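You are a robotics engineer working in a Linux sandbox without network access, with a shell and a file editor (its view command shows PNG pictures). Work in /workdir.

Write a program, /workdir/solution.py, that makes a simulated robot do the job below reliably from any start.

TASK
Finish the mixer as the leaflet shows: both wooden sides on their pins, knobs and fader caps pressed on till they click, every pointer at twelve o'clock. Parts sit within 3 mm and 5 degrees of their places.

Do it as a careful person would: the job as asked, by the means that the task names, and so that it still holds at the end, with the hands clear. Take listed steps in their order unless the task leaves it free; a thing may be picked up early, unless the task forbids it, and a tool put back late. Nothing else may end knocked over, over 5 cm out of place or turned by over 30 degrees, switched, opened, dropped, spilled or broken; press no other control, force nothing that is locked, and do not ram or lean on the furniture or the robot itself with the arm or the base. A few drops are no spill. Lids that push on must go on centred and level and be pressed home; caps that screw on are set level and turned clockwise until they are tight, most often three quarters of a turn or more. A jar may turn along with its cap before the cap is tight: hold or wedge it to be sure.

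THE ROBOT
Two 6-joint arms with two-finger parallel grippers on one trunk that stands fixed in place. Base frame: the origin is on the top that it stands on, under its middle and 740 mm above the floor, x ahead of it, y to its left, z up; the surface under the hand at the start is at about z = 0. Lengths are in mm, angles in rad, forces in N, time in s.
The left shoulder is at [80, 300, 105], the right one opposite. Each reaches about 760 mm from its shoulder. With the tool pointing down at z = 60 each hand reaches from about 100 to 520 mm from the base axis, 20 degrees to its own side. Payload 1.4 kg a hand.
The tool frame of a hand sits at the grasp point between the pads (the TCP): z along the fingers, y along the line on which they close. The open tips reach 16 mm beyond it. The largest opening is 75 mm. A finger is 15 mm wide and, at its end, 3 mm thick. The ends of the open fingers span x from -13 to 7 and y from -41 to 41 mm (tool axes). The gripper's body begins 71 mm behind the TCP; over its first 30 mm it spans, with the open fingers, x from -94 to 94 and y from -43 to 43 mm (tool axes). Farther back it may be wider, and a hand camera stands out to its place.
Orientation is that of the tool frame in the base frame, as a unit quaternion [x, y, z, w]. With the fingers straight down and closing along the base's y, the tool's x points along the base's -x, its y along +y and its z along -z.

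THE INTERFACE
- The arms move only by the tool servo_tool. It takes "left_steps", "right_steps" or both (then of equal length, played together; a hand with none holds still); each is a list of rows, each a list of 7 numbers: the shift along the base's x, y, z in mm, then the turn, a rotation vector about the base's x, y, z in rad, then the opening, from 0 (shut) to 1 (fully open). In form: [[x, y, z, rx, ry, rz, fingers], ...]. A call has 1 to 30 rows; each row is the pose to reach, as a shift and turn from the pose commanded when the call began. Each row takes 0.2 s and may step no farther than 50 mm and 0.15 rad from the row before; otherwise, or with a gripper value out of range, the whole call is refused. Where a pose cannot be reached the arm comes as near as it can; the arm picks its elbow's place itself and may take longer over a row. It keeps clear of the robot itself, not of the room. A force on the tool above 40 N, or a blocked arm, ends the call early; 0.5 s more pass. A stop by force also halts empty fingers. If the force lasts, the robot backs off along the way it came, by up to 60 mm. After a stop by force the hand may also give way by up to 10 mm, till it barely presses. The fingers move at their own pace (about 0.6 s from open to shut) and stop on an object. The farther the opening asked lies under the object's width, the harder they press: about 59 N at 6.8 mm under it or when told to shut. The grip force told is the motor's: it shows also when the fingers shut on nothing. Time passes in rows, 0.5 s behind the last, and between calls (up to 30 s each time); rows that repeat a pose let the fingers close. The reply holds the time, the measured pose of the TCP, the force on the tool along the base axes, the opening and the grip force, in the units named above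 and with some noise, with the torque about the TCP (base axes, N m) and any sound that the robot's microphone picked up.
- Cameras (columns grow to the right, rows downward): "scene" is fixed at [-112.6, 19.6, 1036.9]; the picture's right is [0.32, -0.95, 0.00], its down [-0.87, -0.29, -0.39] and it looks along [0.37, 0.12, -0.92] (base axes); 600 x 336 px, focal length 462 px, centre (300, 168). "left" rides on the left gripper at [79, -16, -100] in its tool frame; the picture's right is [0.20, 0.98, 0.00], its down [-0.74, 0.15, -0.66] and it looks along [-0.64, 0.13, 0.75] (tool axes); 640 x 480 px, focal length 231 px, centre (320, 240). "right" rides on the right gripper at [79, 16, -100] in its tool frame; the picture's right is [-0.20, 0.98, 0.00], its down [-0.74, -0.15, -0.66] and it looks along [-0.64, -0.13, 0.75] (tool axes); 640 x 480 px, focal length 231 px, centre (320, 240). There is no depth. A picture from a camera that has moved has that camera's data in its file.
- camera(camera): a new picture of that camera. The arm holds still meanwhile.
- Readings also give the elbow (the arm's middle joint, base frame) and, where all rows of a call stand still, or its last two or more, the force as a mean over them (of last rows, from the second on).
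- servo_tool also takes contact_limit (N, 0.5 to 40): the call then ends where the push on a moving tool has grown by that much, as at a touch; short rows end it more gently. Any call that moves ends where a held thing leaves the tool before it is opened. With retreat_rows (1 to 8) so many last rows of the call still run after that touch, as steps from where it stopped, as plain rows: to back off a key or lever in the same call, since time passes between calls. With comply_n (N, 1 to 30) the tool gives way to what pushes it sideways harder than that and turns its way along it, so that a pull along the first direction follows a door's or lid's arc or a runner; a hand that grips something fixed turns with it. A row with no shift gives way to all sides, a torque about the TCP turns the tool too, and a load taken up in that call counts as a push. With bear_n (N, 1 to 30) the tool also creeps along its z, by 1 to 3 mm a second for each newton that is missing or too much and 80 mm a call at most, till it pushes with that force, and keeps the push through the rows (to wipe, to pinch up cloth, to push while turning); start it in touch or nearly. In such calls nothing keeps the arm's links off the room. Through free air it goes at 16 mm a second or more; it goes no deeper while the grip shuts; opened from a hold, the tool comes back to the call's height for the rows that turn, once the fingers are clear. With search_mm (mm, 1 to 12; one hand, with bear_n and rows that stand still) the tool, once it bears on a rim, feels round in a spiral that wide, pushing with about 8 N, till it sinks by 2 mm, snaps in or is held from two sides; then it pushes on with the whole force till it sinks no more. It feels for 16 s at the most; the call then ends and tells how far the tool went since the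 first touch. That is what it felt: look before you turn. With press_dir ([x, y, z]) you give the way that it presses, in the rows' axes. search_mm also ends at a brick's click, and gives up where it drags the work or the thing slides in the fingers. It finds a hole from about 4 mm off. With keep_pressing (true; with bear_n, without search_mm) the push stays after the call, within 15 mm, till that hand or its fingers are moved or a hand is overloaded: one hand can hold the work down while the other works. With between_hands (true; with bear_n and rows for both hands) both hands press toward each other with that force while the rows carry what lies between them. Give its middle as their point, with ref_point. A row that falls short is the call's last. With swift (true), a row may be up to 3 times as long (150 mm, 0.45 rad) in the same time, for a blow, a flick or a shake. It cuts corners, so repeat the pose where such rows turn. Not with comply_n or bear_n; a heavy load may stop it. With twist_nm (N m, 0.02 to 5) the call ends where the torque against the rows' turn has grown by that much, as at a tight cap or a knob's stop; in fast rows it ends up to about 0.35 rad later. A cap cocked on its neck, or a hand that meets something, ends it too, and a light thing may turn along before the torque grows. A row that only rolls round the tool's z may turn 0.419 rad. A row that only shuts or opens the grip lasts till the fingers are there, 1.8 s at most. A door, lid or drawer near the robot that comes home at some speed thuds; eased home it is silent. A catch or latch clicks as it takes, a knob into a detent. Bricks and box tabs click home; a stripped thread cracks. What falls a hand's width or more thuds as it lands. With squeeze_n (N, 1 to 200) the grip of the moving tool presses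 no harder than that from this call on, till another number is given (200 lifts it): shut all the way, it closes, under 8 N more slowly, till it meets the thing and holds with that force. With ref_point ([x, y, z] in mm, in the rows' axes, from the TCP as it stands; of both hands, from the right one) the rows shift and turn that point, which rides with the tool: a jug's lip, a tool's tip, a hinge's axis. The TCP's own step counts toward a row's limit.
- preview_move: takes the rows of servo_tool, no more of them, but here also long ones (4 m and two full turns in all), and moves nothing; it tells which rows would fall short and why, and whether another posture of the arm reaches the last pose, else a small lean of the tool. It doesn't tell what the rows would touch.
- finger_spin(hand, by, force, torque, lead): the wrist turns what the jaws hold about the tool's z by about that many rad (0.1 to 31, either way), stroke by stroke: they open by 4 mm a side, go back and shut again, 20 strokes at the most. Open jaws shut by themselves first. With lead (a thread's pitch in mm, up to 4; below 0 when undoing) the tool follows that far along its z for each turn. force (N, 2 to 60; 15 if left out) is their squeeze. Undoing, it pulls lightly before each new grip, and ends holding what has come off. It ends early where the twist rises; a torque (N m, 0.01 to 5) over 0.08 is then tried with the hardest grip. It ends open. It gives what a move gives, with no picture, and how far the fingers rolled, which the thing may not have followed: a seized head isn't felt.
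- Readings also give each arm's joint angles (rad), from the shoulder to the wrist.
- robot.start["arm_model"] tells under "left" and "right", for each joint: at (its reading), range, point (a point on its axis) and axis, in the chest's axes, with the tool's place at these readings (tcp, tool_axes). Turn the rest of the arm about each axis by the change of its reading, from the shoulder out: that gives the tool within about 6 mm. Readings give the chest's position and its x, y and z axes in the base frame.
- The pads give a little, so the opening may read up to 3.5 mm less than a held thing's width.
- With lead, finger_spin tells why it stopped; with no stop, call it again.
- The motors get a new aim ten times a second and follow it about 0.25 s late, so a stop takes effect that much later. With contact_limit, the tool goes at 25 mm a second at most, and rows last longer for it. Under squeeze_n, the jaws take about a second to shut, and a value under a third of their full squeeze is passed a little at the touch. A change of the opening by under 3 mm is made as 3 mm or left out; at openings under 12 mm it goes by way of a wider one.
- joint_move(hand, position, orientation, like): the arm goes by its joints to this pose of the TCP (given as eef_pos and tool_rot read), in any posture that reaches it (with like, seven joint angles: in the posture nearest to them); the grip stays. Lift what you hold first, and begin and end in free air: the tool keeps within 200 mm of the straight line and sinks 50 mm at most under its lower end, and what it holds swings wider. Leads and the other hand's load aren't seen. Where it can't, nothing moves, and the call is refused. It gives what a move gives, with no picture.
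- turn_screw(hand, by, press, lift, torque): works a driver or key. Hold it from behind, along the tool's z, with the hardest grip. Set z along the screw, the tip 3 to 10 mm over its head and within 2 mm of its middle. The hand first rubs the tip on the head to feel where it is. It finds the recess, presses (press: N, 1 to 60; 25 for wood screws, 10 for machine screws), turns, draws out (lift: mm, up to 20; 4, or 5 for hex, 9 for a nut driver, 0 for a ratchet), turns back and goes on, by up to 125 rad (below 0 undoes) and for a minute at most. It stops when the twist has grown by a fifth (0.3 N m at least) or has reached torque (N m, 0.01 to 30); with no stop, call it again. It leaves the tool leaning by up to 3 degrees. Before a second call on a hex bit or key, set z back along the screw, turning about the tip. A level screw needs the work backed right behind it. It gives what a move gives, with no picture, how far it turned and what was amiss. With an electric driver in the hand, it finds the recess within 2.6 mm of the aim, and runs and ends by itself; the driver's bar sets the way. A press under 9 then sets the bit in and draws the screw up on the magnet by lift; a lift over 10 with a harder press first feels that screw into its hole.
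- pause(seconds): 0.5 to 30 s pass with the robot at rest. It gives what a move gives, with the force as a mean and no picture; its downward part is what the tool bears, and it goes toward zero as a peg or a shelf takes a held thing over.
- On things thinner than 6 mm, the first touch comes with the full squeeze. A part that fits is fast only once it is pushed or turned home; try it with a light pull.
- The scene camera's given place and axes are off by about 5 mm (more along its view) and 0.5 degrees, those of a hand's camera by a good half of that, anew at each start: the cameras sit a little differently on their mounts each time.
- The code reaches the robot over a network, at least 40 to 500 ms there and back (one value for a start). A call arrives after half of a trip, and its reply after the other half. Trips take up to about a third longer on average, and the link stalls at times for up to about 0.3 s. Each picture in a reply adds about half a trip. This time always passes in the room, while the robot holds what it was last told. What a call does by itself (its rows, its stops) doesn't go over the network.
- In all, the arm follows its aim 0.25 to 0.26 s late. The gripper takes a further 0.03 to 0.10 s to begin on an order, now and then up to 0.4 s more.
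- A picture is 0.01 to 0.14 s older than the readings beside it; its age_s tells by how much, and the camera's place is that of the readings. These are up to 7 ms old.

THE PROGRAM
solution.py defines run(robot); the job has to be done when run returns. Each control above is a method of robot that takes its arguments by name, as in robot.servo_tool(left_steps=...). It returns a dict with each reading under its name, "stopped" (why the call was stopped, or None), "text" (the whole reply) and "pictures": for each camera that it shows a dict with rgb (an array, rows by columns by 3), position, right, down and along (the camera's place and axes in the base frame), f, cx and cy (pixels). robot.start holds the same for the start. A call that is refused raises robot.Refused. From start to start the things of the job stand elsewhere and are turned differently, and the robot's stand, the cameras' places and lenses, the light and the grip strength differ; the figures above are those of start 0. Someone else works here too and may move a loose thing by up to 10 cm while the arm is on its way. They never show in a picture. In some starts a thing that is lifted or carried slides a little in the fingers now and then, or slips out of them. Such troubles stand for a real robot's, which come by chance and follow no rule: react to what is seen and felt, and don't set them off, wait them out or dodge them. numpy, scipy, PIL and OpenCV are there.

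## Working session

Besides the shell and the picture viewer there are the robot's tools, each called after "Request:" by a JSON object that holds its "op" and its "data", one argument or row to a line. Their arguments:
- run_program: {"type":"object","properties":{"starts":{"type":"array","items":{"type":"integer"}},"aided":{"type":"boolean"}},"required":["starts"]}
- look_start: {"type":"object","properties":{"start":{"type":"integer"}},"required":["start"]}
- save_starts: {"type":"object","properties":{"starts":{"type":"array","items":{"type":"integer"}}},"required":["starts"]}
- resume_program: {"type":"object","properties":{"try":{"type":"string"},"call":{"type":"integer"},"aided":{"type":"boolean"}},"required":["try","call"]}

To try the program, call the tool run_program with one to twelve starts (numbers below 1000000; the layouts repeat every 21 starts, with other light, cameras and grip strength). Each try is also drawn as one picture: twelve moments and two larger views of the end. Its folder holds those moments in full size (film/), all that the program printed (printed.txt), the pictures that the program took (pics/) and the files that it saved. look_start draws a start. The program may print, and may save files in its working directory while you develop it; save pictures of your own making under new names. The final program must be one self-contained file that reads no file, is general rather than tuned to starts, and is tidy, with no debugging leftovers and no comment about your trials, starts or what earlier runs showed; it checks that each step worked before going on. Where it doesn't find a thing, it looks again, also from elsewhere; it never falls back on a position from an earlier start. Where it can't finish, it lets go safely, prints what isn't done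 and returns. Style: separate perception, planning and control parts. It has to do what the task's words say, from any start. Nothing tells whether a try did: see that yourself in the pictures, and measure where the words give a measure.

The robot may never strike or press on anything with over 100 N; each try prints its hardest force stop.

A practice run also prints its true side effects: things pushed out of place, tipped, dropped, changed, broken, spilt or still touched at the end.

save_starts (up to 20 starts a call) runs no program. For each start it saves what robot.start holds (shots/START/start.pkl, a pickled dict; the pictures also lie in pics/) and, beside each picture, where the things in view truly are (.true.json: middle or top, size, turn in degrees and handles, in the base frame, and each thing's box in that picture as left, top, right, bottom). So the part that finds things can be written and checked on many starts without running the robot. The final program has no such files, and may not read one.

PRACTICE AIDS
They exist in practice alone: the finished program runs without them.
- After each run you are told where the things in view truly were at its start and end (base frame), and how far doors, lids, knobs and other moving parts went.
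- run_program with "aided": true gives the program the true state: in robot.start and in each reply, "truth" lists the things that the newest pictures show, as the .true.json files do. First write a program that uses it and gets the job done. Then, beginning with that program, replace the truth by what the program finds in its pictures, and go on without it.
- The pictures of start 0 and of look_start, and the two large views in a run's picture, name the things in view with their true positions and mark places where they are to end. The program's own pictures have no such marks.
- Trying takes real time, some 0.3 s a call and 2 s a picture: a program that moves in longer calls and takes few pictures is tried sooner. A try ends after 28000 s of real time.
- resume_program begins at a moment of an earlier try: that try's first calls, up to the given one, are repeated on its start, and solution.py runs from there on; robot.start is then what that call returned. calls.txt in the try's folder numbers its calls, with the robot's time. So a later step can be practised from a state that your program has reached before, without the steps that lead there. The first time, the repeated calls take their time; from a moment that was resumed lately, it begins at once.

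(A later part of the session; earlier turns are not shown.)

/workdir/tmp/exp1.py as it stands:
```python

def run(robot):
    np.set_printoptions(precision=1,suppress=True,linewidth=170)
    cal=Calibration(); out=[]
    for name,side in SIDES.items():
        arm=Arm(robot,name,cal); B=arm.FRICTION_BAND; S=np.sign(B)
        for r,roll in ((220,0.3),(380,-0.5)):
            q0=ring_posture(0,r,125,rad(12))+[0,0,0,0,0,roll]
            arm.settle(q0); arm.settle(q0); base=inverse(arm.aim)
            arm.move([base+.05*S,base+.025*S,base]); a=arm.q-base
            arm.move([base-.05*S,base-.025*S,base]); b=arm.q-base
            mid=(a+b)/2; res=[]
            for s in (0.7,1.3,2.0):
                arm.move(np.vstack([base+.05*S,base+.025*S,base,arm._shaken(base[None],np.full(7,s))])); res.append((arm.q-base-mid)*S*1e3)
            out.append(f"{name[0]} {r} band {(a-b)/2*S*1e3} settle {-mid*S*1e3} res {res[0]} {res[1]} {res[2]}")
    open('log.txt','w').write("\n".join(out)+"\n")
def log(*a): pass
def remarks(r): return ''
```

```bash
cd /workdir; cat src/e_plan.py src/f_control.py
```

```text
# =============================================================================
# Planning
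# =============================================================================

LOOK_HEIGHT = 25.0          # of the hand over its grasp, for the last look at a part
LINE_UP_HEIGHT = 23.0       # of a held part over the faceplate, for the look that aims it
CARRY_HEIGHT = 105.0        # of a carried part over the table
SIDE_GRIP = 15.0            # how far the fingertips reach down over a side
RELAY_COST = 10.0           # of first standing a part somewhere else
BLIND_COST = 12.0           # of taking a part without a last look at it
HIGH_RING = rad(np.linspace(90, -90, 7)), 290, 300, rad(30), 0      # swings, radius, height, pitch and roll of a sweep
LOW_RING = rad(np.linspace(-90, 90, 6)), 200, 165, rad(8), 0
NEAR_RING = rad(np.linspace(60, -60, 3)), 200, 165, rad(8), rad(-90)
NO_LOAD = np.zeros((0, 3))


def ring_posture(swing, radius, z, pitch):
    """Joint angles that put the hand straight out from its base."""
    return inverse(turn(Z, swing) @ shift(radius, 0, z - arm_base(1)[Z, 3]) @ tool_attitude(0, pitch))


def sweep_postures(side, swings, radius, z, pitch, roll):
    return ring_posture(side * swings, radius, z, pitch) + [0, 0, 0, 0, 0, side * roll]


def search_postures():
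    """Postures all round a base from which the hand's camera looks at the table."""
    rings = ((200, 165, 8), (280, 165, 5), (350, 150, 5), (410, 150, 15), (470, 150, 28), (290, 260, 28))
    swings = rad(np.arange(-105, 106, 15))
    return np.vstack([sweep_postures(1, swings, radius, z, rad(pitch), rad(roll))
                      for radius, z, pitch in rings for roll in (-100, -50, 0, 50, 100)])


def parked(side):
    return ring_posture(1.2 * side, 220, 230, rad(25))


def tucked(q):
    """The same swing and roll, with the hand drawn in and up."""
    return np.r_[ring_posture(q[0], 235, 190, rad(18))[:5], q[5]]


@dataclass
class Grasps:
    """Ways to hold a kind of part: the tool's pose in the part's frame, the opening to take it with, and costs."""
    poses: np.ndarray
    openings: np.ndarray
    carry_costs: np.ndarray
    fit_costs: np.ndarray


def grasps_of(kind):
    """Knobs and caps are held with the fingertips level with their undersides, sides by their top edge.

    To fit a part the grasp has to be square and not too steep, and a side's near end has to be in the camera's view.
    The other grasps will do to move a part. A knob is gripped on its ribs or right between them, lest it turns.
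    """
    pitches, spares = rad([0, -12, 12, -24, 24, -36, 34, 44]), [18, 11]
    if kind is SIDE_PANEL:
        options, tips = lattice(rad([90, 270]), pitches, spares, [-25, 25, -55, 55, -80, 80]), kind.height - SIDE_GRIP
    else:
        options, tips = lattice(rad(np.arange(0, 360, 22.5)), pitches, spares, [0]), 0
    heading, pitch, spare, offset = options.T
    attitude = tool_attitude(0, pitch)
    lowest = apply(attitude, finger_corners(0, 1).reshape(-1, 3))[..., Z].min(-1)
    pads = apply(attitude, [[0, 0, 9]])[:, 0, X]
    widths = np.ptp(apply(turn(Z, -heading), kind.corners)[..., Y], axis=-1).round()
    askew = (abs(np.sin(2 * heading)) > 0.1) & (kind.form == "cap")
    between_ribs = abs(np.sin(4 * heading)) * (kind.form == "knob")
    carry_costs = ((pitch / rad(24)) ** 2 + (offset / 50) ** 2 + (widths > widths.min() + 2) + 3 * askew
                   + 0.5 * between_ribs + 2 * (spare < 18))
    unfit = askew | (abs(pitch) > rad(25)) | (offset > 0) | (offset < -30)
    fit_costs = np.where(unfit, np.inf, (np.maximum(pitch, 0) / rad(10)) ** 2)
    poses = turn(Z, heading) @ shift(offset - pads, 0, tips - lowest) @ attitude
    return Grasps(poses, widths + spare, carry_costs, fit_costs)


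GRASPS = {kind: grasps_of(kind) for kind in STEPS}


@dataclass
class Move:
    """One arm takes a part to its slot, or else to a free place on the table from which it can get there."""
    side: int
    part: Part
    choice: int                 # which of the grasps
    cost: float
    slot: Slot
    flip: float = 0.0           # the part's turn on the slot; symmetric parts go on either way round
    place: np.ndarray = None

    def __post_init__(self):
        self.kind = self.part.kind
        self.grasp, self.opening = GRASPS[self.kind].poses[self.choice], GRASPS[self.kind].openings[self.choice]


class Planner:
    """Chooses arms, grasps and paths. Costs grow as the hand nears a thing or a joint nears its limit."""

    def __init__(self, scene):
        self.scene, self.calibration = scene, scene.calibration
        self.sides = []
        self.setbacks = []      # (side, tool pose) where something went wrong

    @contextmanager
    def attempt(self, side, tool):
        """If the steps within fail, later plans shun this tool pose."""
        try:
            yield
        except Fault:
            self.setbacks.append((side, tool))
            raise

    # ---- Single poses and paths ----

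    def clearance(self, side, q, opening, load=NO_LOAD, leeway=0.0, **options):
        """For each posture, the arm's gap to the nearest thing. The load is given as points in the tool frame."""
        points = np.concatenate([apply(forward(q), np.vstack([hand_points(opening, side), load])), wrist_points(q)], -2)
        points = apply(arm_base(side), points)
        true_points = apply(self.calibration.tool(side, q) @ invert(arm_base(side) @ forward(q)), points)
        own = np.minimum(body_clearance(points), pole_clearance(side, q))
        return np.minimum(self.scene.clearance(true_points, leeway=leeway, **options), (own + leeway) / 2 + 5)

    def costs(self, side, tools, openings, lift, **options):
        """The cost of working at each tool pose and lifting straight up from it."""
        q = self.calibration.joints(side, tools)
        margins = np.minimum(joint_margin(q), joint_margin(self.calibration.joints(side, shift(z=lift) @ tools)))
        gaps, possible = np.zeros(len(tools)), margins > 0.04
        for opening in np.unique(openings[possible]):
            chosen = possible & (openings == opening)
            gaps[chosen] = self.clearance(side, q[chosen], opening, **options)
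            chosen &= gaps <= 0
            if chosen.any():
                possible[chosen] = self.clearance(side, q[chosen], opening, leeway=8, **options) > 0
        costs = (np.maximum(0.15 - margins, 0) / 0.06) ** 2 + (np.maximum(10 - gaps, 0) / 3) ** 2
        for setback in (tool for arm, tool in self.setbacks if arm == side):
            difference = to_twist(invert(setback) @ tools)
            angles = norm(difference[:, :3])
            costs += (norm(difference[:, 3:]) < 18) * (2 + 5 * (angles < 0.35) + 30 * (angles < 0.1))
        return np.where(possible, costs + 15 * (gaps <= 0), np.inf)

    def above(self, side, tool, rise, opening, load=NO_LOAD, watched=None):
        """Joint angles that far over a tool pose, leaning and shifted as little as reach and room allow.

        If a part is to be watched, the view of it counts too.
        """
        out = tool[:2, 3] - arm_base(side)[:2, 3]
        radial = turn(Z, np.arctan2(out[Y], out[X]))
        lean, outward = lattice(rad(np.arange(-12, 41, 4)), [0, 20, 45, -15, -30, -50, -80, -120]).T
        moves = radial @ shift(outward, 0, rise) @ turn(Y, -lean) @ invert(radial)
        q = self.calibration.joints(side, shift(*tool[:3, 3]) @ moves @ shift(*-tool[:3, 3]) @ tool)
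        q = np.clip(q[np.isfinite(q).all(-1)], JOINT_LOW + 0.05, JOINT_HIGH - 0.05)
        tools = self.calibration.tool(side, q)
        errors = to_twist(invert(shift(z=rise) @ tool) @ tools)
        too_low = np.maximum(tool[Z, 3] + rise - tools[:, Z, 3], 0)
        costs = (10 * norm(errors[:, :3]) + norm(errors[:, 3:]) / 10 + too_low / 2
                 + np.maximum(12 - self.clearance(side, q, opening, load), 0))
        if watched:
            points = apply(watched.pose, lattice([-1, 0, 1], [-1, 0, 1], [1]) * (watched.kind.half + [15, 15, 0]))
            costs -= 1.5 * self.scene.visible(side, tools, points, 340, ignore=watched).sum(1)
        return q[costs.argmin()]

    def lookout(self, move):
        """Joint angles well back from a move's grasp, from where its part is in view."""
        tool = move.part.pose @ move.grasp
        return self.above(move.side, shift(*-100 * tool[:2, Z]) @ tool, CARRY_HEIGHT, move.opening, watched=move.part)

    def climb(self, side, tool, rise, opening, load):
        """Joint waypoints from just over a tool pose up to that far over it."""
        first = self.calibration.joints(side, shift(z=LOOK_HEIGHT) @ tool)
        return [first if joint_margin(first) > 0 else self.above(side, tool, LOOK_HEIGHT, opening, load),
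                *(self.above(side, tool, step, opening, load) for step in np.arange(rise, 50, -40)[::-1])]

    def route(self, side, start, goal, opening, load):
        """Joint waypoints to the goal: straight if that is clear, else by way of tucked postures."""
        routes, ends = [], np.array([start, goal])
        rolled = np.c_[ends[:, :5], ends[::-1, 5]]
        for vias in ([], [tucked(goal)], [tucked(start)], [tucked(start), tucked(goal)], [rolled[0]], [rolled[1]],
                     [tucked(start), tucked(rolled[1])], [tucked(rolled[0]), tucked(goal)]):
            stops = [start, *vias, goal]
            q = np.vstack([np.linspace(a, b, 2 + int(norm((b - a) * [22, 20, 16, 12, 10, 6])))[1:]
                           for a, b in zip(stops, stops[1:])])
            lowest = apply(self.calibration.tool(side, q), np.vstack([hand_points(opening, side), load]))[..., Z].min(-1)
            gaps = np.minimum(self.clearance(side, q, opening, load), lowest - 20)
            routes.append((np.exp(-gaps[gaps < 22] / 5).sum() + 0.2 * len(vias), stops[1:]))
            if routes[-1][0] < 0.3:
                break
        return min(routes, key=lambda route: route[0])[1]

    def calibration_postures(self, side, count=7):
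        """Postures that differ as much as possible and show the faceplate from near by."""
        middle = self.calibration.face()[:3, 3]
        out = middle - arm_base(side)[:3, 3]
        options = lattice(rad([-80, -40, 0, 40, 80]), rad([0, 15, 30, 50]), [180, 230], [-50, 0, 50], [-50, 0, 50])
        tools = tool_attitude(np.arctan2(out[Y], out[X]) + options[:, 0], options[:, 1])
        cameras = tools @ camera_mount(side)
        sight = cameras[:, :3, :3] @ [0, -0.485, 0.875]
        tools[:, :3, 3] = middle + options[:, [3, 4, 2]] * [1, 1, 0] - options[:, 2:3] * sight - cameras[:, :3, 3]
        q = self.calibration.joints(side, tools)
        hands = apply(tools, hand_points(0, side))
        usable = (joint_margin(q) > 0.1) & (hands[..., X].max(-1) < middle[X] + 100) & (hands[..., Z].min(-1) > 100)
        usable[usable] = self.clearance(side, q[usable], 0) > 15 if usable.any() else False
        options, q = options[usable], q[usable]
        if len(q) < count:
            return []
        chosen = [np.argmin(abs(options) @ [100, 100, 1, 0.7, 0.7])]
        while len(chosen) < count:
            chosen.append(np.argmax(norm((q[:, None] - q[chosen]) * [2, 1, 1, 1, 1, 0.5]).min(1)))
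        return [q[chosen[0]], *sorted(q[chosen[1:]], key=lambda posture: posture[5])]

    def next_view(self, busy_side):
        """The side and joint angles from which a missing part is likeliest to show; it is likelier near the mixer."""
        scene, q, options = self.scene, search_postures(), []
        odds = scene.unseen * np.exp(-norm(scene.SPOTS - self.calibration.face()[:3, 3]) / 200)
        for side in self.sides:
            free = q[self.clearance(side, q, 0) > 14]
            gains = scene.sight_chances(side, self.calibration.tool(side, free)) @ odds
            options.append((gains.max() * (1.5 if side == busy_side else 1), side, free[gains.argmax()]))
        return max(options, key=lambda option: option[0])[1:]

    # ---- Whole moves ----

    def sees_grasp(self, side, tools, part):
        """For each tool pose at a part, whether the camera can see the part from just over it."""
        return self.scene.in_sight(side, shift(z=LOOK_HEIGHT) @ tools, tools[:, :3, 3] * [1, 1, 0], part)

    def pick_costs(self, side, part, poses=None, chosen=slice(None)):
        """The cost of each grasp on a part where it stands, or at each of other poses."""
        grasps = GRASPS[part.kind]
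        tools = (part.pose if poses is None else poses[:, None]) @ grasps.poses[chosen]
        openings = np.broadcast_to(grasps.openings[chosen], tools.shape[:-2])
        tools = tools.reshape(-1, 4, 4)
        costs = self.costs(side, tools, openings.ravel(), LOOK_HEIGHT, ignore=part)
        costs += BLIND_COST * ~self.sees_grasp(side, tools, part)
        return costs.reshape(openings.shape) + grasps.carry_costs[chosen]

    def fit_costs(self, side, slot):
        """The cost of fitting a part with each grasp, and the flip that goes with it."""
        kind, grasps = slot.kind, GRASPS[slot.kind]
        flips, costs = np.arange(0, 6, kind.period), []
        openings = np.minimum(grasps.openings, grasps.openings.min() + 10)
        for flip in flips:
            tools = shift(slot.x, slot.y, kind.seat) @ turn(Z, flip) @ grasps.poses
            lift = LINE_UP_HEIGHT - kind.seat
            marks = in_view(self.calibration.eye(side), shift(z=lift) @ tools, MARKS, 240).sum(1)
            costs.append(self.costs(side, self.calibration.face() @ tools, openings, lift, fitting=True)
                         + grasps.fit_costs + (np.maximum(70 - marks, 0) / 20) ** 2)
        return np.min(costs, 0), flips[np.argmin(costs, 0)]

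    def free_place(self, part, putting, taking=None):
        """A clear place near the mixer to stand a part on, with its cost.

        Putting and taking each give a side and a cost for each grasp; the grasp to put it with is returned too.
        """
        kind, face = part.kind, self.calibration.face()
        spots = self.scene.SPOTS[(self.scene.unseen < 0.5) & (abs(self.scene.SPOTS[:, X] - 270) < 180)]
        spots = spots[self.scene.clearance(spots[:, None], ignore=part) > 38]
        for side, _ in filter(None, (putting, taking)):
            spots = spots[norm(spots - arm_base(side)[:3, 3]) < 490]
        spots = spots[np.argsort(norm(spots - face[:3, 3]))[:75:3]]
        poses = (shift(*spots.T)[:, None] @ turn(Z, rad(np.arange(0, 360, 30)))).reshape(-1, 4, 4)
        body = lattice([-1, 1], np.linspace(-1, 1, 11), [0.3, 2]) * kind.half
        poses = poses[self.scene.clearance(apply(poses, body), ignore=part) > 22]
        if not len(poses):
            return np.inf, None, None
        total, grasps = norm(poses[:, :3, 3] - face[:3, 3]) / 100, []
        for side, costs in filter(None, (putting, taking)):
            chosen = np.argsort(costs)[:3]
            table = self.pick_costs(side, part, poses, chosen) + costs[chosen]
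            total = total + table.min(1)
            grasps.append(chosen[table.argmin(1)])
        return total.min(), poses[total.argmin()], grasps[0][total.argmin()]

    def place_to_rest(self, move):
        """Where to stand a part that is held for this move; at worst where it came from."""
        costs = np.where(np.arange(len(GRASPS[move.kind].poses)) == move.choice, 0, np.inf)
        cost, place, _ = self.free_place(move.part, (move.side, costs))
        return place if cost < np.inf else move.part.pose

    def next_move(self, parts, slots, busy_side):
        """The move to make first, in the cheapest way of bringing these parts to these slots; or None."""
        picks = np.array([[self.pick_costs(side, part) for side in self.sides] for part in parts])
        fits, flips = np.moveaxis([[self.fit_costs(side, slot) for side in self.sides] for slot in slots], 2, 0)
        picks += 0.5 * (np.array(self.sides) != busy_side)[:, None]
        direct = picks[:, None] + fits
        relayed = picks.min((1, 2))[:, None] + fits.min((1, 2)) + RELAY_COST
        best = np.minimum(direct.min((2, 3)), relayed)
        for i, j in sorted(zip(*linear_sum_assignment(np.minimum(best, 1e3))), key=lambda pair: best[pair]):
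            arm, grasp = np.unravel_index(direct[i, j].argmin(), picks[i].shape)
            moves = [Move(self.sides[arm], parts[i], grasp, direct[i, j, arm, grasp], slots[j], flips[j, arm, grasp])]
            if relayed[i, j] < moves[0].cost:
                giver, taker = picks[i].min(1).argmin(), fits[j].min(1).argmin()
                cost, place, grasp = self.free_place(parts[i], (self.sides[giver], picks[i, giver]),
                                                     (self.sides[taker], fits[j, taker]))
                if place is not None:
                    moves.append(Move(self.sides[giver], parts[i], grasp, cost + RELAY_COST, slots[j], place=place))
            move = min(moves, key=lambda move: move.cost)
            if move.cost < np.inf:
                return move
        return None


# =============================================================================
# Control
# =============================================================================

class Arm:
    """One arm: its latest readings, and the pose from which its next move is counted."""

    ROW_SHIFT, ROW_TURN, ROWS_PER_CALL = 46.0, 0.14, 22
    FRICTION_BAND = np.array([7, 13, -11, 8, -9, 8]) * 1e-3

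    def __init__(self, robot, name, calibration):
        self.robot, self.name, self.side, self.calibration = robot, name, SIDES[name], calibration
        self.clicked = False        # set when a part is heard to click home
        self._read(robot.start)
        self.aim, self.grip = forward(self.q), FULL_OPENING

    def _read(self, reply):
        a = reply[f"{self.name}_joint angles"]
        tool = forward([-self.side * a[0], a[1], a[3], a[4], self.side * (a[5] - np.pi / 2), self.side * a[6]])
        tool[:3, 3] = np.array(reply[f"{self.name}_eef_pos"]) - arm_base(self.side)[:3, 3]
        self.q = inverse(tool)
        self.opening = reply[f"{self.name}_opening"]
        self.clicked |= "snap" in (reply.get("heard") or "")
        self.reply = reply  #DBG

    @property
    def tool(self):
        return self.calibration.tool(self.side, self.q)

    def joints(self, tool, heights=0.0):
        return self.calibration.joints(self.side, shift(z=heights) @ tool)

    def _poses(self, waypoints):
        """Tool poses through the waypoints, by straight lines in joint space, one for each row."""
        if joint_margin(waypoints).min() < -0.02:
            raise Fault("a pose is out of reach")
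        last, poses = inverse(self.aim), []
        for q in np.clip(waypoints, JOINT_LOW + 0.01, JOINT_HIGH - 0.01):
            for count in itertools.count(1):
                line = forward(np.linspace(last, q, count + 1))
                steps = to_twist(invert(line[:-1]) @ line[1:])
                if norm(steps[:, :3]).max() < self.ROW_TURN and norm(steps[:, 3:]).max() < self.ROW_SHIFT:
                    break
            last = q
            poses += list(line[1:])
        return np.array(poses)

    def _rows(self, poses):
        turns = Rotation.from_matrix(poses[:, :3, :3] @ self.aim[:3, :3].T).as_rotvec()
        rows = np.c_[poses[:, :3, 3] - self.aim[:3, 3], turns, np.full(len(poses), self.grip / FULL_OPENING)]
        return {f"{self.name}_steps": rows.tolist()}

    def can_reach(self, waypoints):
        """Whether the robot itself agrees to go there, and to shake at the last two waypoints."""
        shaken = self._shaken(np.repeat(waypoints[-2:], 2, 0), np.array([3, 3, 1.5, 1.5]))
        path, last = self._poses(waypoints[:-1]), forward(shaken)
        rows = self._rows(np.concatenate([path[::-1 - len(path) // self.ROWS_PER_CALL][::-1], last]))
        return self.robot.preview_move(**rows)["text"].startswith("every row is in reach")

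    def move(self, waypoints, grip=None):
        """Run through joint waypoints."""
        self.grip = self.grip if grip is None else min(grip, FULL_OPENING)
        poses = self._poses(np.atleast_2d(waypoints))
        for chunk in np.split(poses, range(len(poses) - self.ROWS_PER_CALL, 0, -self.ROWS_PER_CALL)[::-1]):
            try:
                reply = self.robot.servo_tool(**self._rows(chunk))
            except self.robot.Refused as refusal:
                raise Fault(str(refusal))
            self._read(reply)
            self.aim = chunk[-1]
            if reply.get("heard") or reply["stopped"]: log("  heard", reply.get("heard"), "stopped", reply["stopped"])  #DBG
            if reply["stopped"] or "out of reach" in reply["text"]:
                log("  text", self.q.round(2).tolist(), self.opening, remarks(reply))  #DBG
                self.aim = forward(self.q)
                raise Fault(reply["stopped"] or "the arm fell short")

        self.move([inverse(self.aim)] * 2, opening)

    def _shaken(self, path, strengths):
        """A joint path with a to-and-fro on top that keeps the joints from sticking."""
        if joint_margin(path).min() < 0:
            raise Fault("a pose is out of reach")
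        shaken = path + ((-1.0) ** np.arange(len(strengths)) * strengths)[:, None] * self.FRICTION_BAND
        return np.vstack([np.clip(shaken, JOINT_LOW, JOINT_HIGH), path[-1]])

    def settle(self, waypoints, grip=None):
        """Move through free air; a fading shake then brings the joints to the middle of their friction and play."""
        waypoints = np.atleast_2d(waypoints)
        self.move(np.vstack([waypoints, self._shaken(waypoints[-1:], np.linspace(3, 0.5, 12))]), grip)
        self.aim = forward(self.q)

    def lower(self, tool, heights):
        """Shake the tool down through these heights over a pose. Returns the height that it got to."""
        strengths = np.r_[2.2, 1.8, np.full(len(heights), 1.3)][:len(heights)]
        self.move(self._shaken(self.joints(tool, np.r_[heights, [heights[-1]] * 3]), np.r_[strengths, 1.2, 0.9, 0.6]))
        return self.tool[Z, 3] - tool[Z, 3]

    def touch_down(self, tool):
        """Lower the tool toward a pose until it rests on something. Returns at what height over the pose."""
        for heights in ([21, 17, 13, 9, 6, 3, 0, -2, -4], [-6, -8], [-10, -13], [-16, -20]):
            height = self.lower(tool, heights)
            if height > heights[-1] + 2:
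                return height
        raise Fault("the table was not felt")

    def _pushing(self, tool, point, force):
        """The joint aims with which a point of the tool frame pushes straight down at this pose.

        The joints are soft, so each is aimed past its place by as much as its share of the push bends it.
        """
        q = self.joints(tool, -2.0)
        return np.clip(q + gravity_torques(q, [(6, point, force)]) / JOINT_STIFFNESS, JOINT_LOW, JOINT_HIGH)

    def peck(self, tool, point, start):
        """Come down on a pose from a height over it and bear on it lightly. Returns where the point is from there."""
        down = self.joints(tool, np.r_[np.arange(start, 4.5, -2), 4:-3:-1])
        path = np.vstack([down, *(self._pushing(tool, point, force) for force in (1.2, 2.4, 3.5, 3.5, 3.5, 3.5))])
        self.move(self._shaken(path, np.r_[2.2, 1.8, np.full(len(path) - 5, 1.3), 1.2, 0.9, 0.6]))
        return (apply(self.tool, [point]) - apply(tool, [point]))[0]

    def press(self, tool, point, force):
        """Push straight down with a point of the tool frame, then ease off."""
        pushing = self._pushing(tool, point, force)
        self.move(np.vstack([np.linspace(inverse(self.aim), pushing, 9)[1:], pushing]))
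        log("  press", force, self.clicked, tw(invert(tool) @ self.tool), self.reply[self.name + "_wrist_force"])  #DBG
        self.move(np.linspace(pushing, 0.9 * self.q + 0.1 * pushing, 6)[1:])
        log("  eased", tw(invert(tool) @ self.tool))  #DBG

    def look(self):
        picture = self.robot.camera(camera=self.name)["pictures"][self.name]
        return View(picture, self.side, self.q, self.opening, self.calibration)
```

```bash
cd /workdir; cat src/g_job.py; cat dev/log.py; cat dev/build.sh; cat dev/exp1.py; cat dev/base.py
```

```text
# =============================================================================
# The job
# =============================================================================

NUDGES = np.vstack([np.zeros((2, 2)), ring(1.5, 0, 6)[[0, 3, 1, 4, 2, 5], :2]])
PRESS_FORCES = (14, 20, 27)
MOST_ASKEW = rad(5)
STRAY = 120.0       # how far from where it was a part is looked for first


class Job:
    """Surveys the table, then brings the parts to their slots in the leaflet's order."""

    def __init__(self, robot):
        self.calibration = Calibration()
        self.scene = Scene(self.calibration)
        self.planner = Planner(self.scene)
        self.arms = {side: Arm(robot, name, self.calibration) for name, side in SIDES.items()}
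        self.arm = self.arms[SIDES["left"]]
        self.hold = None
        self.face_views = []        # (view, the faceplate's pose in its camera's frame)

    # ---- Getting about ----

    @property
    def load(self):
        return self.hold.points if self.hold else NO_LOAD

    def route(self, goal, opening=None):
        return self.planner.route(self.arm.side, self.arm.q, goal, opening or self.arm.opening, self.load)

    def climb(self, tool):
        """Waypoints from just over a tool pose up to where the hand and its load can travel."""
        rise = CARRY_HEIGHT - (apply(tool, self.load)[:, Z].min() if self.hold else tool[Z, 3] - FINGERTIP)
        return self.planner.climb(self.arm.side, tool, max(rise, 51), self.arm.opening, self.load)

    def way_down(self, tool, opening=None):
        """Waypoints from here to just over a tool pose."""
        descent = self.climb(tool)[::-1]
        return self.route(descent[0], opening) + descent[1:]

    def park(self):
        self.arm.move(self.route(parked(self.arm.side)))

    def use(self, side):
        if side != self.arm.side:
            self.park()
            self.arm = self.arms[side]

    def view_from(self, q):
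        self.arm.settle(self.route(q), grip=0)
        return self.arm.look()

    # ---- Looking ----

    def survey(self):
        """Find the mixer, calibrate the arms on it, and map the parts and the clutter."""
        for arm in self.arms.values():
            arm.move([ring_posture(arm.q[0], *HIGH_RING[1:4]), parked(arm.side)], grip=0)
        high, low, near = {}, {}, {}
        for side, arm in self.arms.items():
            for views, sweep in ((high, HIGH_RING), (low, LOW_RING), (near, NEAR_RING)):
                views[side] = []
                for q in sweep_postures(side, *sweep):
                    arm.settle(q)
                    views[side].append(arm.look())
            arm.move(parked(side))
        mixer = find_mixer(sum([*low.values(), *high.values()], []))
        if mixer is None:
            raise Fault("the mixer was not found")
        self.calibration.set_mixer(mixer)
        log("mixer", mixer[:2, 3], np.degrees(yaw_of(mixer)))  #DBG
        self.planner.sides = [side for side in self.arms if self.calibrate(side)]
        if not self.planner.sides:
            raise Fault("no arm could be calibrated")
        sweeps = [views[side] for side in self.planner.sides for views in (high, low)]
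        others = sum(near.values(), []) + [view for view, _ in self.face_views]
        views = sum(sweeps, []) + [view for view in others if view.side in self.planner.sides]
        for view in views:
            view.locate(self.calibration)
        self.scene.tints = {side: table_tint(low[side]) for side in self.planner.sides}
        for view in views:
            self.scene.note_parts(view)
        self.scene.map_clutter(sweeps, views)
        log("sides", self.planner.sides, "parts", [len(self.scene.candidates(k)) for k in STEPS], len(self.scene.parts))  #DBG

    def calibrate(self, side):
        """Look at the faceplate from many postures. True if enough of the views showed it."""
        fixes = 0
        scores = []  #DBG
        for q in self.planner.calibration_postures(side):
            self.use(side)
            view, face = self.view_from(q), self.calibration.face()
            fix = track_face(view, face)
            if fix.score < 60 or not fixes:
                fix = better_fix(fix, search_face(view, face, 60, rad(np.arange(-10, 11, 2)), rad(np.linspace(-5, 5, 5))))
            scores.append(round(fix.score))  #DBG
            if fix.score > 25:
                self.face_views.append((view, self.calibration.note_face(side, view.q, fix.pose, fix.covariance)))
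                fixes += 1
        log("calibrated", side, scores)  #DBG
        return fixes >= 4

    def read_face(self, view):
        """The faceplate's pose in the base frame as this view has it; the mixer may have been moved."""
        face = self.calibration.face()
        fix = better_fix(track_face(view, face), search_face(view, face, 130, rad(np.arange(-45, 46, 3)), [0]))
        offset = invert(face) @ view.pose @ fix.pose
        log("  face", round(fix.score), tw(offset))  #DBG
        if fix.score < 18:
            raise Fault("the faceplate was not recognised")
        if norm(offset[:2, 3]) > 6 or abs(yaw_of(offset)) > rad(2.5):
            self.calibration.set_mixer(face @ offset)
        seen = self.calibration.note_face(view.side, view.q, fix.pose, fix.covariance)
        view.locate(self.calibration)
        return view.pose @ seen

    def sight(self, part, again=False):
        """Bring a loose part up to date from a new view. Returns how its pose has changed."""
        view, expected = self.arm.look(), part.pose
        if part in self.scene.note_parts(view, part):
            guesses = [expected, part.pose] if again else [part.pose, expected]
            pose = recognise(view, part.kind, guesses, 0.25 if part.kind is SIDE_PANEL else 0.4)
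        else:
            pose = recognise(view, part.kind, [expected])
        if pose is None:
            part.misses += 1
            self.scene.doubt(part)
            self.scene.suspect(expected, STRAY, 3)
            raise Fault("it is not where it was seen")
        period, part.misses = part.kind.period, 0
        part.pose = pose @ turn(Z, np.round(yaw_of(invert(pose) @ expected) / period) * period)
        return invert(expected) @ part.pose

    def look_around(self, kind):
        """Search the table for a part of a kind. Returns the parts that it found, else the likeliest ones."""
        for part in self.scene.parts:
            if part.kind is kind:
                self.scene.suspect(part.pose, 30, 2 * part.trust)
        for _ in range(12):
            side, q = self.planner.next_view(self.arm.side)
            log("  view", side, q.round(2).tolist())  #DBG
            self.use(side)
            self.scene.note_parts(self.view_from(q))
            if found := self.scene.candidates(kind, SURE):
                return found
        return self.scene.candidates(kind)

    def find_levers(self, kind):
        for slot in self.scene.open_slots(kind):
            slot.y = find_lever([(view, view.pose @ seen) for view, seen in self.face_views], slot.x)
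        log("levers", [round(slot.y, 1) for slot in self.scene.open_slots(kind)])  #DBG

    # ---- Taking a part ----

    def inspect(self, move):
        """Look at the move's part from above, and plan the move again on what that shows.

        Returns that move if this arm can make it, else None.
        """
        self.use(move.side)
        with self.planner.attempt(move.side, move.part.pose @ move.grasp):
            self.arm.settle(self.route(self.planner.lookout(move), move.opening), move.opening)
            change = self.sight(move.part)
        log("  hover", tw(change))  #DBG
        for _ in range(12):
            move = self.planner.next_move([move.part], [move.slot], move.side)
            if move is None or move.side != self.arm.side:
                break
            tool = move.part.pose @ move.grasp
            if self.arm.can_reach(np.array([*self.way_down(tool, move.opening), self.arm.joints(tool, -4)])):
                return move
            log("  refused", describe(move))  #DBG
            self.planner.setbacks.append((move.side, tool))
        return None

    def approach(self, move):
        """Bring the open fingers just over the part, and find its exact pose from there unless it is hidden."""
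        arm, planned = self.arm, move.part.pose @ move.grasp
        with self.planner.attempt(move.side, planned):
            arm.settle(self.way_down(planned, move.opening), move.opening)
            if not self.planner.sees_grasp(move.side, planned[None], move.part):
                log("  blind")  #DBG
                return
            change = self.sight(move.part, again=True)
        log("  close", 1, tw(change))  #DBG
        if norm(change[:2, 3] * [1, 0.3 if move.kind is SIDE_PANEL else 1]) > 8 or abs(yaw_of(change)) > rad(20):
            raise Fault("it has moved")
        if move.kind.form == "knob" and abs(yaw_of(change)) < rad(10):      # both looks at the pointer count
            move.part.pose = move.part.pose @ turn(Z, -0.4 * yaw_of(change))

    def grip(self, move, part_pose):
        """Close the fingers on a part. They centre it; the other ways it stays as it stood."""
        arm, kind = self.arm, move.kind
        error = to_twist(invert(part_pose) @ arm.tool @ invert(move.grasp)) * [1, 0, 0, 0, 1, 1] * (kind is SIDE_PANEL)
        arm.set_grip(0)
        log("  grip", arm.opening)  #DBG
        if not 2 * kind.half[X] - 4 < arm.opening < np.ptp(apply(invert(move.grasp), kind.corners)[:, Y]) + 2.5:
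            arm.set_grip(move.opening)
            raise Fault("it was not gripped")
        self.hold = Hold(move, self.calibration, invert(from_twist(error) @ move.grasp))

    def pick(self, move):
        arm, part, kind = self.arm, move.part, move.kind
        self.approach(move)
        tool = part.pose @ move.grasp
        with self.planner.attempt(move.side, tool):
            if self.planner.pick_costs(move.side, part)[move.choice] == np.inf:
                raise Fault("there is no room for the fingers")
            height = arm.lower(tool, np.linspace(22, 0, 8)) if kind is SIDE_PANEL else arm.touch_down(tool)
            log("  down", tw(invert(tool) @ arm.tool), "h", round(height, 1))  #DBG
            if height > 7:
                raise Fault("the fingers landed on something")
            if kind is not SIDE_PANEL:
                self.calibration.note_touch(arm.side, arm.q, invert(move.grasp)[:3, 3], 0, 1.5)
            self.grip(move, part.pose)
        self.scene.parts = [other for other in self.scene.parts if other is not part]
        arm.move(self.climb(tool))

    def release(self, opening):
        self.arm.set_grip(opening)
        self.hold = None

    def put_down(self, place):
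        move, arm = self.hold.move, self.arm
        tool = place @ move.grasp
        with self.planner.attempt(move.side, tool):
            arm.settle(self.way_down(tool))
            height = arm.touch_down(tool)
            log("  put down", place[:2, 3], round(height, 1))  #DBG
            if height > 11:
                raise Fault("the place to put it down is not free")
        self.release(move.opening)
        self.scene.parts.append(Part(move.kind, place, 4.0, 300.0))
        arm.move(self.climb(tool))

    # ---- Fitting a part ----

    def line_up(self, place):
        """Hover with the part over a place on the faceplate. Returns the tool pose that would put it there."""
        tool = self.calibration.face() @ place @ invert(self.hold.in_tool)
        for _ in range(3):
            self.arm.settle(self.arm.joints(tool, LINE_UP_HEIGHT))
            view = self.arm.look()
            face = self.read_face(view)
            self.hold.follow(view)
            tool = face @ place @ invert(self.hold.in_tool)
            error = to_twist(invert(shift(z=LINE_UP_HEIGHT) @ tool) @ self.arm.tool)
            log("  lined up", tw(from_twist(error)))  #DBG
            if norm(error[3:]) < 4.5 and norm(error[:3]) < rad(3):
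                return tool
        raise Fault("it could not be lined up")

    def engage(self, place):
        """Start the part on its pins, shaft or lever. Returns the tool pose at which it will be home.

        Where it lands beside them, it pecks round the place, each time allowing for how far the arm was off.
        """
        arm, kind = self.arm, self.hold.kind
        for spread in (1.0, 1.5, 1.0):
            tool, start = self.line_up(place), LINE_UP_HEIGHT - 2
            if kind is SIDE_PANEL:
                start, outward = -12, self.calibration.face()[:3, X] * 2 * np.sign(place[X, 3])
                if arm.lower(shift(*outward) @ tool, np.linspace(19, start, 9)) > start + 5:
                    log("  caught on the edge")  #DBG
                    continue
            entry, drift = kind.entry, np.zeros(2)
            for nudge in spread * NUDGES:
                aim = shift(*nudge - drift, entry) @ tool
                landed = arm.peck(aim, self.hold.in_tool[:3, 3], start - entry)
                log("  engage", nudge, round(landed[Z], 1), drift, landed[:2] - drift)  #DBG
                if landed[Z] < -2.6:
                    return shift(*nudge - drift + landed[:2], kind.seat) @ tool
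                if landed[Z] > 10:
                    raise Fault("something is in its way")
                if kind is not SIDE_PANEL and landed[Z] > 2.5:
                    self.hold.deepen(landed[Z])
                    break
                entry += max(landed[Z], 0)
                start, drift = entry + 7, np.clip(0.4 * drift + 0.6 * landed[:2], -3, 3)
        raise Fault("it would not go on")

    def click_home(self, seated):
        """Push the held knob or cap onto its seat, harder each time, until it clicks; then let go."""
        arm, move, point = self.arm, self.hold.move, self.hold.in_tool[:3, 3]
        for force in PRESS_FORCES:
            arm.press(seated, point, force)
            if arm.clicked:
                move.slot.filled = True
                self.calibration.note_touch(arm.side, arm.q, point, FACE_HEIGHT + move.kind.seat, 0.6)
                return self.release(arm.opening + 10)
        raise Fault("it would not click")

    def slide_home(self, seated):
        """Let the held side down as far as the fingers can go, then press on its top until that is at its height."""
        arm, move = self.arm, self.hold.move
        top = seated @ self.hold.in_tool @ shift(z=SIDE_GRIP) @ move.grasp
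        arm.lower(seated, np.linspace(13, 5, 5))
        log("  lowered", tw(invert(seated) @ arm.tool))  #DBG
        move.slot.filled = True
        self.release(arm.opening + 10)
        arm.move(arm.joints(top, [0, 10, 20]))
        arm.set_grip(0)
        arm.lower(top, np.linspace(17, -2, 8))
        for force in PRESS_FORCES:
            arm.press(top, [0, 0, FINGERTIP], force)
            log("  top", round(arm.tool[Z, 3] - top[Z, 3], 1))  #DBG
            if arm.tool[Z, 3] < top[Z, 3] + 3:
                return
        move.slot.flaw = "stands proud"

    def check(self, move, place, seated):
        """Look at how a fitted part sits."""
        arm = self.arm
        arm.settle(arm.joints(seated, np.linspace(arm.tool[Z, 3] - seated[Z, 3], LOOK_HEIGHT, 4)[1:]))
        view = arm.look()
        face = self.read_face(view)
        self.face_views.append((view, invert(view.pose) @ face))
        self.scene.note_parts(view)
        home = face @ place @ shift(z=move.kind.seat)
        pose, share = fit_standing(view, move.kind, home)
        log("  check", round(share, 2), tw(invert(home) @ pose))  #DBG
        if abs(yaw_of(invert(home) @ pose)) > MOST_ASKEW:
            move.slot.flaw = "sits askew"

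    def fit(self, move):
        """Put the held part on its slot, push it home and check it."""
        arm, slot, kind = self.arm, move.slot, move.kind
        place = shift(slot.x, slot.y) @ turn(Z, move.flip)
        if not self.hold.measure(arm.look()):
            raise Fault("it was not seen in the fingers")
        if kind.form == "knob" and abs(self.hold.twist) > rad(3):
            raise Fault("it turned in the fingers")
        arm.move(self.route(self.climb(self.calibration.face() @ place @ shift(z=kind.seat) @ move.grasp)[-1]))
        arm.clicked = False
        seated = self.engage(place)
        if kind is SIDE_PANEL:
            self.slide_home(seated)
        else:
            self.click_home(seated)
        self.check(move, place, seated)
        arm.move(self.climb(seated)[1:])

    # ---- The leaflet's steps ----

    def recover(self):
        """Get the hand empty and up in free air."""
        arm = self.arm
        for _ in range(4):
            if self.hold and arm.opening < 2 * self.hold.kind.half[X] - 5:
                log("  lost it", arm.tool[:3, 3].round())  #DBG
                self.hold = None
                self.scene.suspect(arm.tool, STRAY, 3)
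            try:
                if arm.tool[Z, 3] < 110:
                    arm.move(self.climb(arm.tool))
                if self.hold:
                    self.put_down(self.planner.place_to_rest(self.hold.move))
                return
            except Fault as fault:
                print(f"While backing off: {fault}")
        if self.hold:
            raise Fault("the part in the hand could not be put down")

    def advance(self, kind):
        """Bring one part of a kind to its slot, or nearer to it."""
        if not self.scene.candidates(kind, SURE): log("looking around for", kind.name)  #DBG
        parts = self.scene.candidates(kind, SURE) or self.look_around(kind)
        if not parts:
            raise Fault("none was found")
        move = self.planner.next_move(parts, self.scene.open_slots(kind), self.arm.side)
        if move is None:
            for part in parts:
                part.misses += 1
            raise Fault("none can be reached")
        log(kind.name, describe(move), self.arm.reply["clock"])  #DBG
        if move := self.inspect(move):
            log("  ->", describe(move))  #DBG
            self.pick(move)
            if move.place is None:
                self.fit(move)
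            else:
                self.put_down(move.place)

    def complete(self, kind):
        """Fill the slots of one kind of part."""
        if kind.form == "cap":
            self.find_levers(kind)
        for _ in range(4 * len(kind.places) + 8):
            if not self.scene.open_slots(kind):
                return
            try:
                self.advance(kind)
            except Fault as fault:
                print(f"{kind.name}: {fault}")
                self.recover()


def run(robot):
    job = Job(robot)
    start_log(job, robot)  #DBG
    try:
        job.survey()
        for kind in STEPS:
            job.complete(kind)
        job.park()
    except Fault as fault:
        print(f"Stopped: {fault}")
    finally: end_log(job)  #DBG
    faults = [f"a {slot.kind.name} {slot.flaw or 'is not fitted'}" for slot in job.scene.slots if slot.flaw or not slot.filled]
    print("Not done: " + "; ".join(faults) if faults else "The mixer is finished.")


import pickle,traceback
np.set_printoptions(precision=1,suppress=True,linewidth=170)
LOG=[]; REC=[]; PICS=[0]
def log(*a):
    t=" ".join(str(x) for x in a); LOG.append(f"{PICS[0]:03d} {t}")
def tw(p): return (to_twist(p)*[57.3,57.3,57.3,1,1,1]).round(1)+0
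def describe(m): return f"{'L' if m.side>0 else 'R'} at {m.part.pose[:2,3].round()} pitch {np.degrees(np.arcsin(-m.grasp[Z,X])):.0f} open {m.opening:.0f} cost {m.cost:.1f} slot {m.slot.x:.0f} {'RELAY' if m.place is not None else ''}"
def start_log(job,robot):
    global print
    pr=print
    def print(*a): log("!!",*a); pr(*a)
    def counted(f):
        def g(**k):
            PICS[0]+=1; return f(**k)
        return g
    class R:
        Refused=robot.Refused; start=robot.start
        servo_tool=staticmethod(counted(robot.servo_tool)); camera=staticmethod(counted(robot.camera)); preview_move=staticmethod(counted(robot.preview_move))
    for a in job.arms.values(): a.robot=R
    look=Arm.look
    def rec(self):
        v=look(self); h=job.hold
        REC.append(dict(call=PICS[0],side=v.side,q=v.q,opening=v.opening,f=v.focal,centre=v.centre,state=job.calibration.state.copy(),hold=None if h is None else (STEPS.index(h.kind),h.in_camera.copy()),
                        parts=[(STEPS.index(p.kind),p.pose,p.support,p.doubt) for p in job.scene.parts],filled=[(s.filled,s.y) for s in job.scene.slots]))
        return v
    Arm.look=rec
def end_log(job):
    log("end",job.arm.reply["clock"],traceback.format_exc()[-1500:])
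    open("log.txt","w").write("\n".join(LOG)+"\n")
    pickle.dump(dict(rec=REC,tints=job.scene.tints,cov=job.calibration.covariance,clutter=np.packbits(job.scene.clutter<0),sides=job.planner.sides),open("rec.pkl","wb"))
def remarks(reply): return " | ".join(l for l in reply["text"].split("\n") if not l.startswith(("left_","right_","clock","chest")))[:300]
#!/bin/bash
cd /workdir
if [ "$1" = final ]; then cat src/[a-g]_*.py | grep -v '#DBG' > solution.py; else cat src/[a-g]_*.py dev/log.py > solution.py; fi
python3 -c "
import solution" && wc -l solution.py

def run(robot):
    job = Job(robot); start_log(job, robot)
    def truth(name, near):
        r = robot.camera(camera=job.arm.name)
        t = [t for t in r["truth"] if t["name"].startswith(name)]
        t = min(t, key=lambda t: norm(np.array(t["centre"][:2]) - near[:2])) if t else None
        return t
    try:
        job.survey()
        for kind in (STEPS[1], STEPS[3]):
            mv = job.planner.next_move(sorted(job.scene.candidates(kind), key=lambda p: norm(p.pose[:2, 3] - [330, 220]))[:1], job.scene.open_slots(kind), 1)
            mv = job.inspect(mv); job.approach(mv); arm = job.arm; part = mv.part
            base = yaw_of(mv.grasp @ invert(DOWN)); h0 = np.floor(base / rad(45)) * rad(45) + rad(22.5)
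            log("base", np.degrees(base), np.degrees(h0))
            for lateral in (0, 3):
                for dh in (0, 3, -3, 6, -6, 9, -9, 2, -2, 4, -4)[:11 if kind is STEPS[1] else 5]:
                    g = turn(Z, h0 + rad(dh) - base) @ mv.grasp
                    if joint_margin(arm.joints(part.pose @ g, 25)) < 0.03: log("EXP skip", dh); continue
                    arm.settle(arm.joints(part.pose @ g, 25)); job.sight(part)
                    tool = part.pose @ g @ shift(y=lateral * (1 if len(LOG) % 2 else -1))
                    arm.touch_down(tool)
                    a = truth(kind.colour + " mixer", part.pose[:3, 3]); e = tw(invert(tool) @ arm.tool)
                    arm.set_grip(0); op = arm.opening
                    b = truth(kind.colour + " mixer", part.pose[:3, 3])
                    arm.set_grip(mv.opening)
                    c = truth(kind.colour + " mixer", part.pose[:3, 3])
                    arm.move(arm.joints(tool, 25))
                    if a and b and c: log("EXP", kind.colour, lateral, dh, "est", round(np.degrees(yaw_of(part.pose)), 1), "tool", e[2], e[4], "yaw", a["yaw"], b["yaw"], c["yaw"], "open", op)
            arm.move(job.climb(arm.tool))
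    finally: end_log(job)
import glob
for _f in sorted(glob.glob('/workdir/src/[a-f]*_*.py')): exec(compile(open(_f).read(),_f,'exec'))
import pickle,time,sys
log=lambda *a:None
tw=lambda p:(to_twist(p)*[57.3,57.3,57.3,1,1,1]).round(1)+0
np.set_printoptions(precision=2,suppress=True,linewidth=170)
from PIL import Image
def load(run):
    views,truth,st,cov=pickle.load(open(f'/workdir/runs/{run}/survey.pkl','rb')); cal=Calibration(); cal.state,cal.covariance=st,cov
    out=[]
    for tag,p,side,q,op in views:
        v=View(p,side,q,op,cal); v.tag=tag; out.append(v)
    return out,truth,cal
def grid(ims,cols,out='/workdir/tmp/a.png',s=1):
    ims=[np.asarray(i) for i in ims]; ims=[np.dstack([i]*3) if i.ndim==2 else i for i in ims]
    h=max(i.shape[0] for i in ims); w=max(i.shape[1] for i in ims)
    ims=[np.pad(i,((0,h-i.shape[0]),(0,w-i.shape[1]),(0,0))) for i in ims]; ims+=[0*ims[0]]*(-len(ims)%cols)
    im=np.vstack([np.hstack(ims[i:i+cols]) for i in range(0,len(ims),cols)]).astype(np.uint8)
    if s!=1: im=cv2.resize(im,None,fx=s,fy=s,interpolation=cv2.INTER_AREA if s<1 else cv2.INTER_CUBIC)
    Image.fromarray(im).save(out)
class Rec:
    def __init__(s,run):
        s.run=run; d=pickle.load(open(f'/workdir/runs/{run}/rec.pkl','rb')); s.d=d; s.rec={r['call']:r for r in d['rec']}; s.tints=d['tints']
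        for r,f in zip(d['rec'],sorted(glob.glob(f'/workdir/runs/{run}/pics/*.png'),key=lambda f:int(f.split('/')[-1].split('_')[0]))[3:]): r['file']=f
    def get(s,call):
        r=s.rec[call]; cal=Calibration(); cal.state=r['state']; cal.covariance=s.d['cov'].copy()
        rgb=np.array(Image.open(r['file']).convert('RGB'))
        v=View(dict(rgb=rgb,f=r['f'],cx=r['centre'][0],cy=r['centre'][1]),r['side'],r['q'],r['opening'],cal); v.call=call
        sc=Scene(cal); sc.tints=s.tints; sc.parts=[Part(STEPS[k],p,su,do) for k,p,su,do in r['parts']]
        for sl,(f,y) in zip(sc.slots,r['filled']): sl.filled,sl.y=f,y
        v.hold=None if r['hold'] is None else (STEPS[r['hold'][0]],r['hold'][1])
        return v,sc
def draw(v,items=(),box=None,s=1,text=None):
    im=cv2.resize(v.rgb,None,fx=s,fy=s,interpolation=cv2.INTER_CUBIC)
    for k,p,c in items:
        cv2.polylines(im,[np.int32((v.silhouette(apply(p,k.corners))*s-.5)*8)],True,c,1,cv2.LINE_AA,3)
        if k.form!='side': cv2.polylines(im,[np.int32((v.project(apply(p,marking(k)[0][[0,-1]]))*s-.5)*8)],False,c,1,cv2.LINE_AA,3)
    if box is not None:
        x,y,r=[int(b*s) for b in box]; im=np.pad(im,((r,r),(r,r),(0,0)))[max(y,0):max(y,0)+2*r,max(x,0):max(x,0)+2*r].copy()
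    cv2.putText(im,str(text or v.call),(3,14),0,.5,(255,255,0)); return im
```

```bash
cd /workdir; dev/build.sh; cat dev/brief.py
```

```text
1958 solution.py
import sys,re,glob
def brief(f):
    out=[]; cur=''
    for l in open(f):
        l=re.sub(' +',' ',l.strip()).replace('[ ','[').replace(' ]',']'); n,_,t=l.partition(' '); w=t.split(' ')
        v=[float(x) for x in re.findall(r'-?\d+\.?\d*',t[t.rfind('['):])] if '[' in t else []
        if ' at [' in t and w[0]!='->': out.append(cur); cur=f'{n} {w[0]}'; last=t; continue
        if w[0]=='->': cur+=' '+re.sub(r'at |open |cost |slot |\.(?=[ \]])','',t[3:]).replace('pitch ','p')
        elif w[0]=='hover': cur+=f' hov{v[2:5]}' if abs(v[2])>12 or max(map(abs,v[3:5]))>5 else ''
        elif w[0]=='close': cur+=f' close{v[2:]}' if abs(v[2])>10 or max(map(abs,v[3:]))>3.5 else ''
        elif w[0]=='down': cur+=f' h{w[-1]}'
        elif w[0] in('grip','recognise','lowered'): pass
        elif w[0]=='hold':
            sh=[float(x) for x in re.findall(r'\d+\.?\d*',t[:t.index(']')])]
            cur+=f' hold{sh}{v}' if max(sh)<.45 or max(map(abs,v[:3]))>2.5 or max(map(abs,v[3:]))>1.8 else ''
        elif w[0]=='face': cur+=f' face{w[1]}{v}' if int(w[1])<50 or max(map(abs,v[3:]))>2.5 else ''
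        elif w[0]=='lined': cur+=f' lined{v}' if max(map(abs,v[3:]))>3 else ''
        elif w[0]=='engage': cur+=' e'+t[t.index(']')+2:].split(' ')[0]
        elif w[0]=='heard': cur+='' if t=='heard snap stopped None' else ' <'+t+'>'
        elif w[0]=='top': cur+=' top'+w[1]
        elif w[0]=='press': cur+=f' P{w[1]}'+('' if w[2]=='True' else 'x')
        elif w[0]=='eased': cur+=(f' tilt{(v[0]**2+v[1]**2)**.5:.1f}' if v[0]**2+v[1]**2>1 else '')+f' d{v[3]},{v[4]},{v[5]}'
        elif w[0]=='check': cur+=f' chk{w[1]} {v[2]}° {v[3]} {v[4]}'+(f' z{v[5]}' if v[5] else '')
        elif w[0] in('mixer','calibrated','sides','levers','end','looking'): out.append(cur); cur=n+' '+t
        else: cur+=' | '+t[:230]
    return "\n".join(o for o in out+[cur] if o)
def dull(l):
    m=re.fullmatch(r'\d+ \w+( hov\[.*?\])? [LR] \[.*?\] p-?\d+ \d+ [\d.]+ -?\d+ h(-?[\d.]+)( e\S+){1,2} P14x? d\S+ chk([\d.]+) (\S+)° (\S+) (\S+)',l)
    return l.split()[1] in('mixer','levers','calibrated') or bool(m) and abs(float(m[2]))<2.5 and abs(float(m[5]))<2.6
ALL='-a' in sys.argv
for a in [a for a in sys.argv[1:] if a!='-a']:
    for f in sorted(glob.glob(f'/workdir/runs/{a}/log.txt')): print('==',f.split('/')[3]); print('\n'.join(l for l in brief(f).split('\n') if ALL or not dull(l)))
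```

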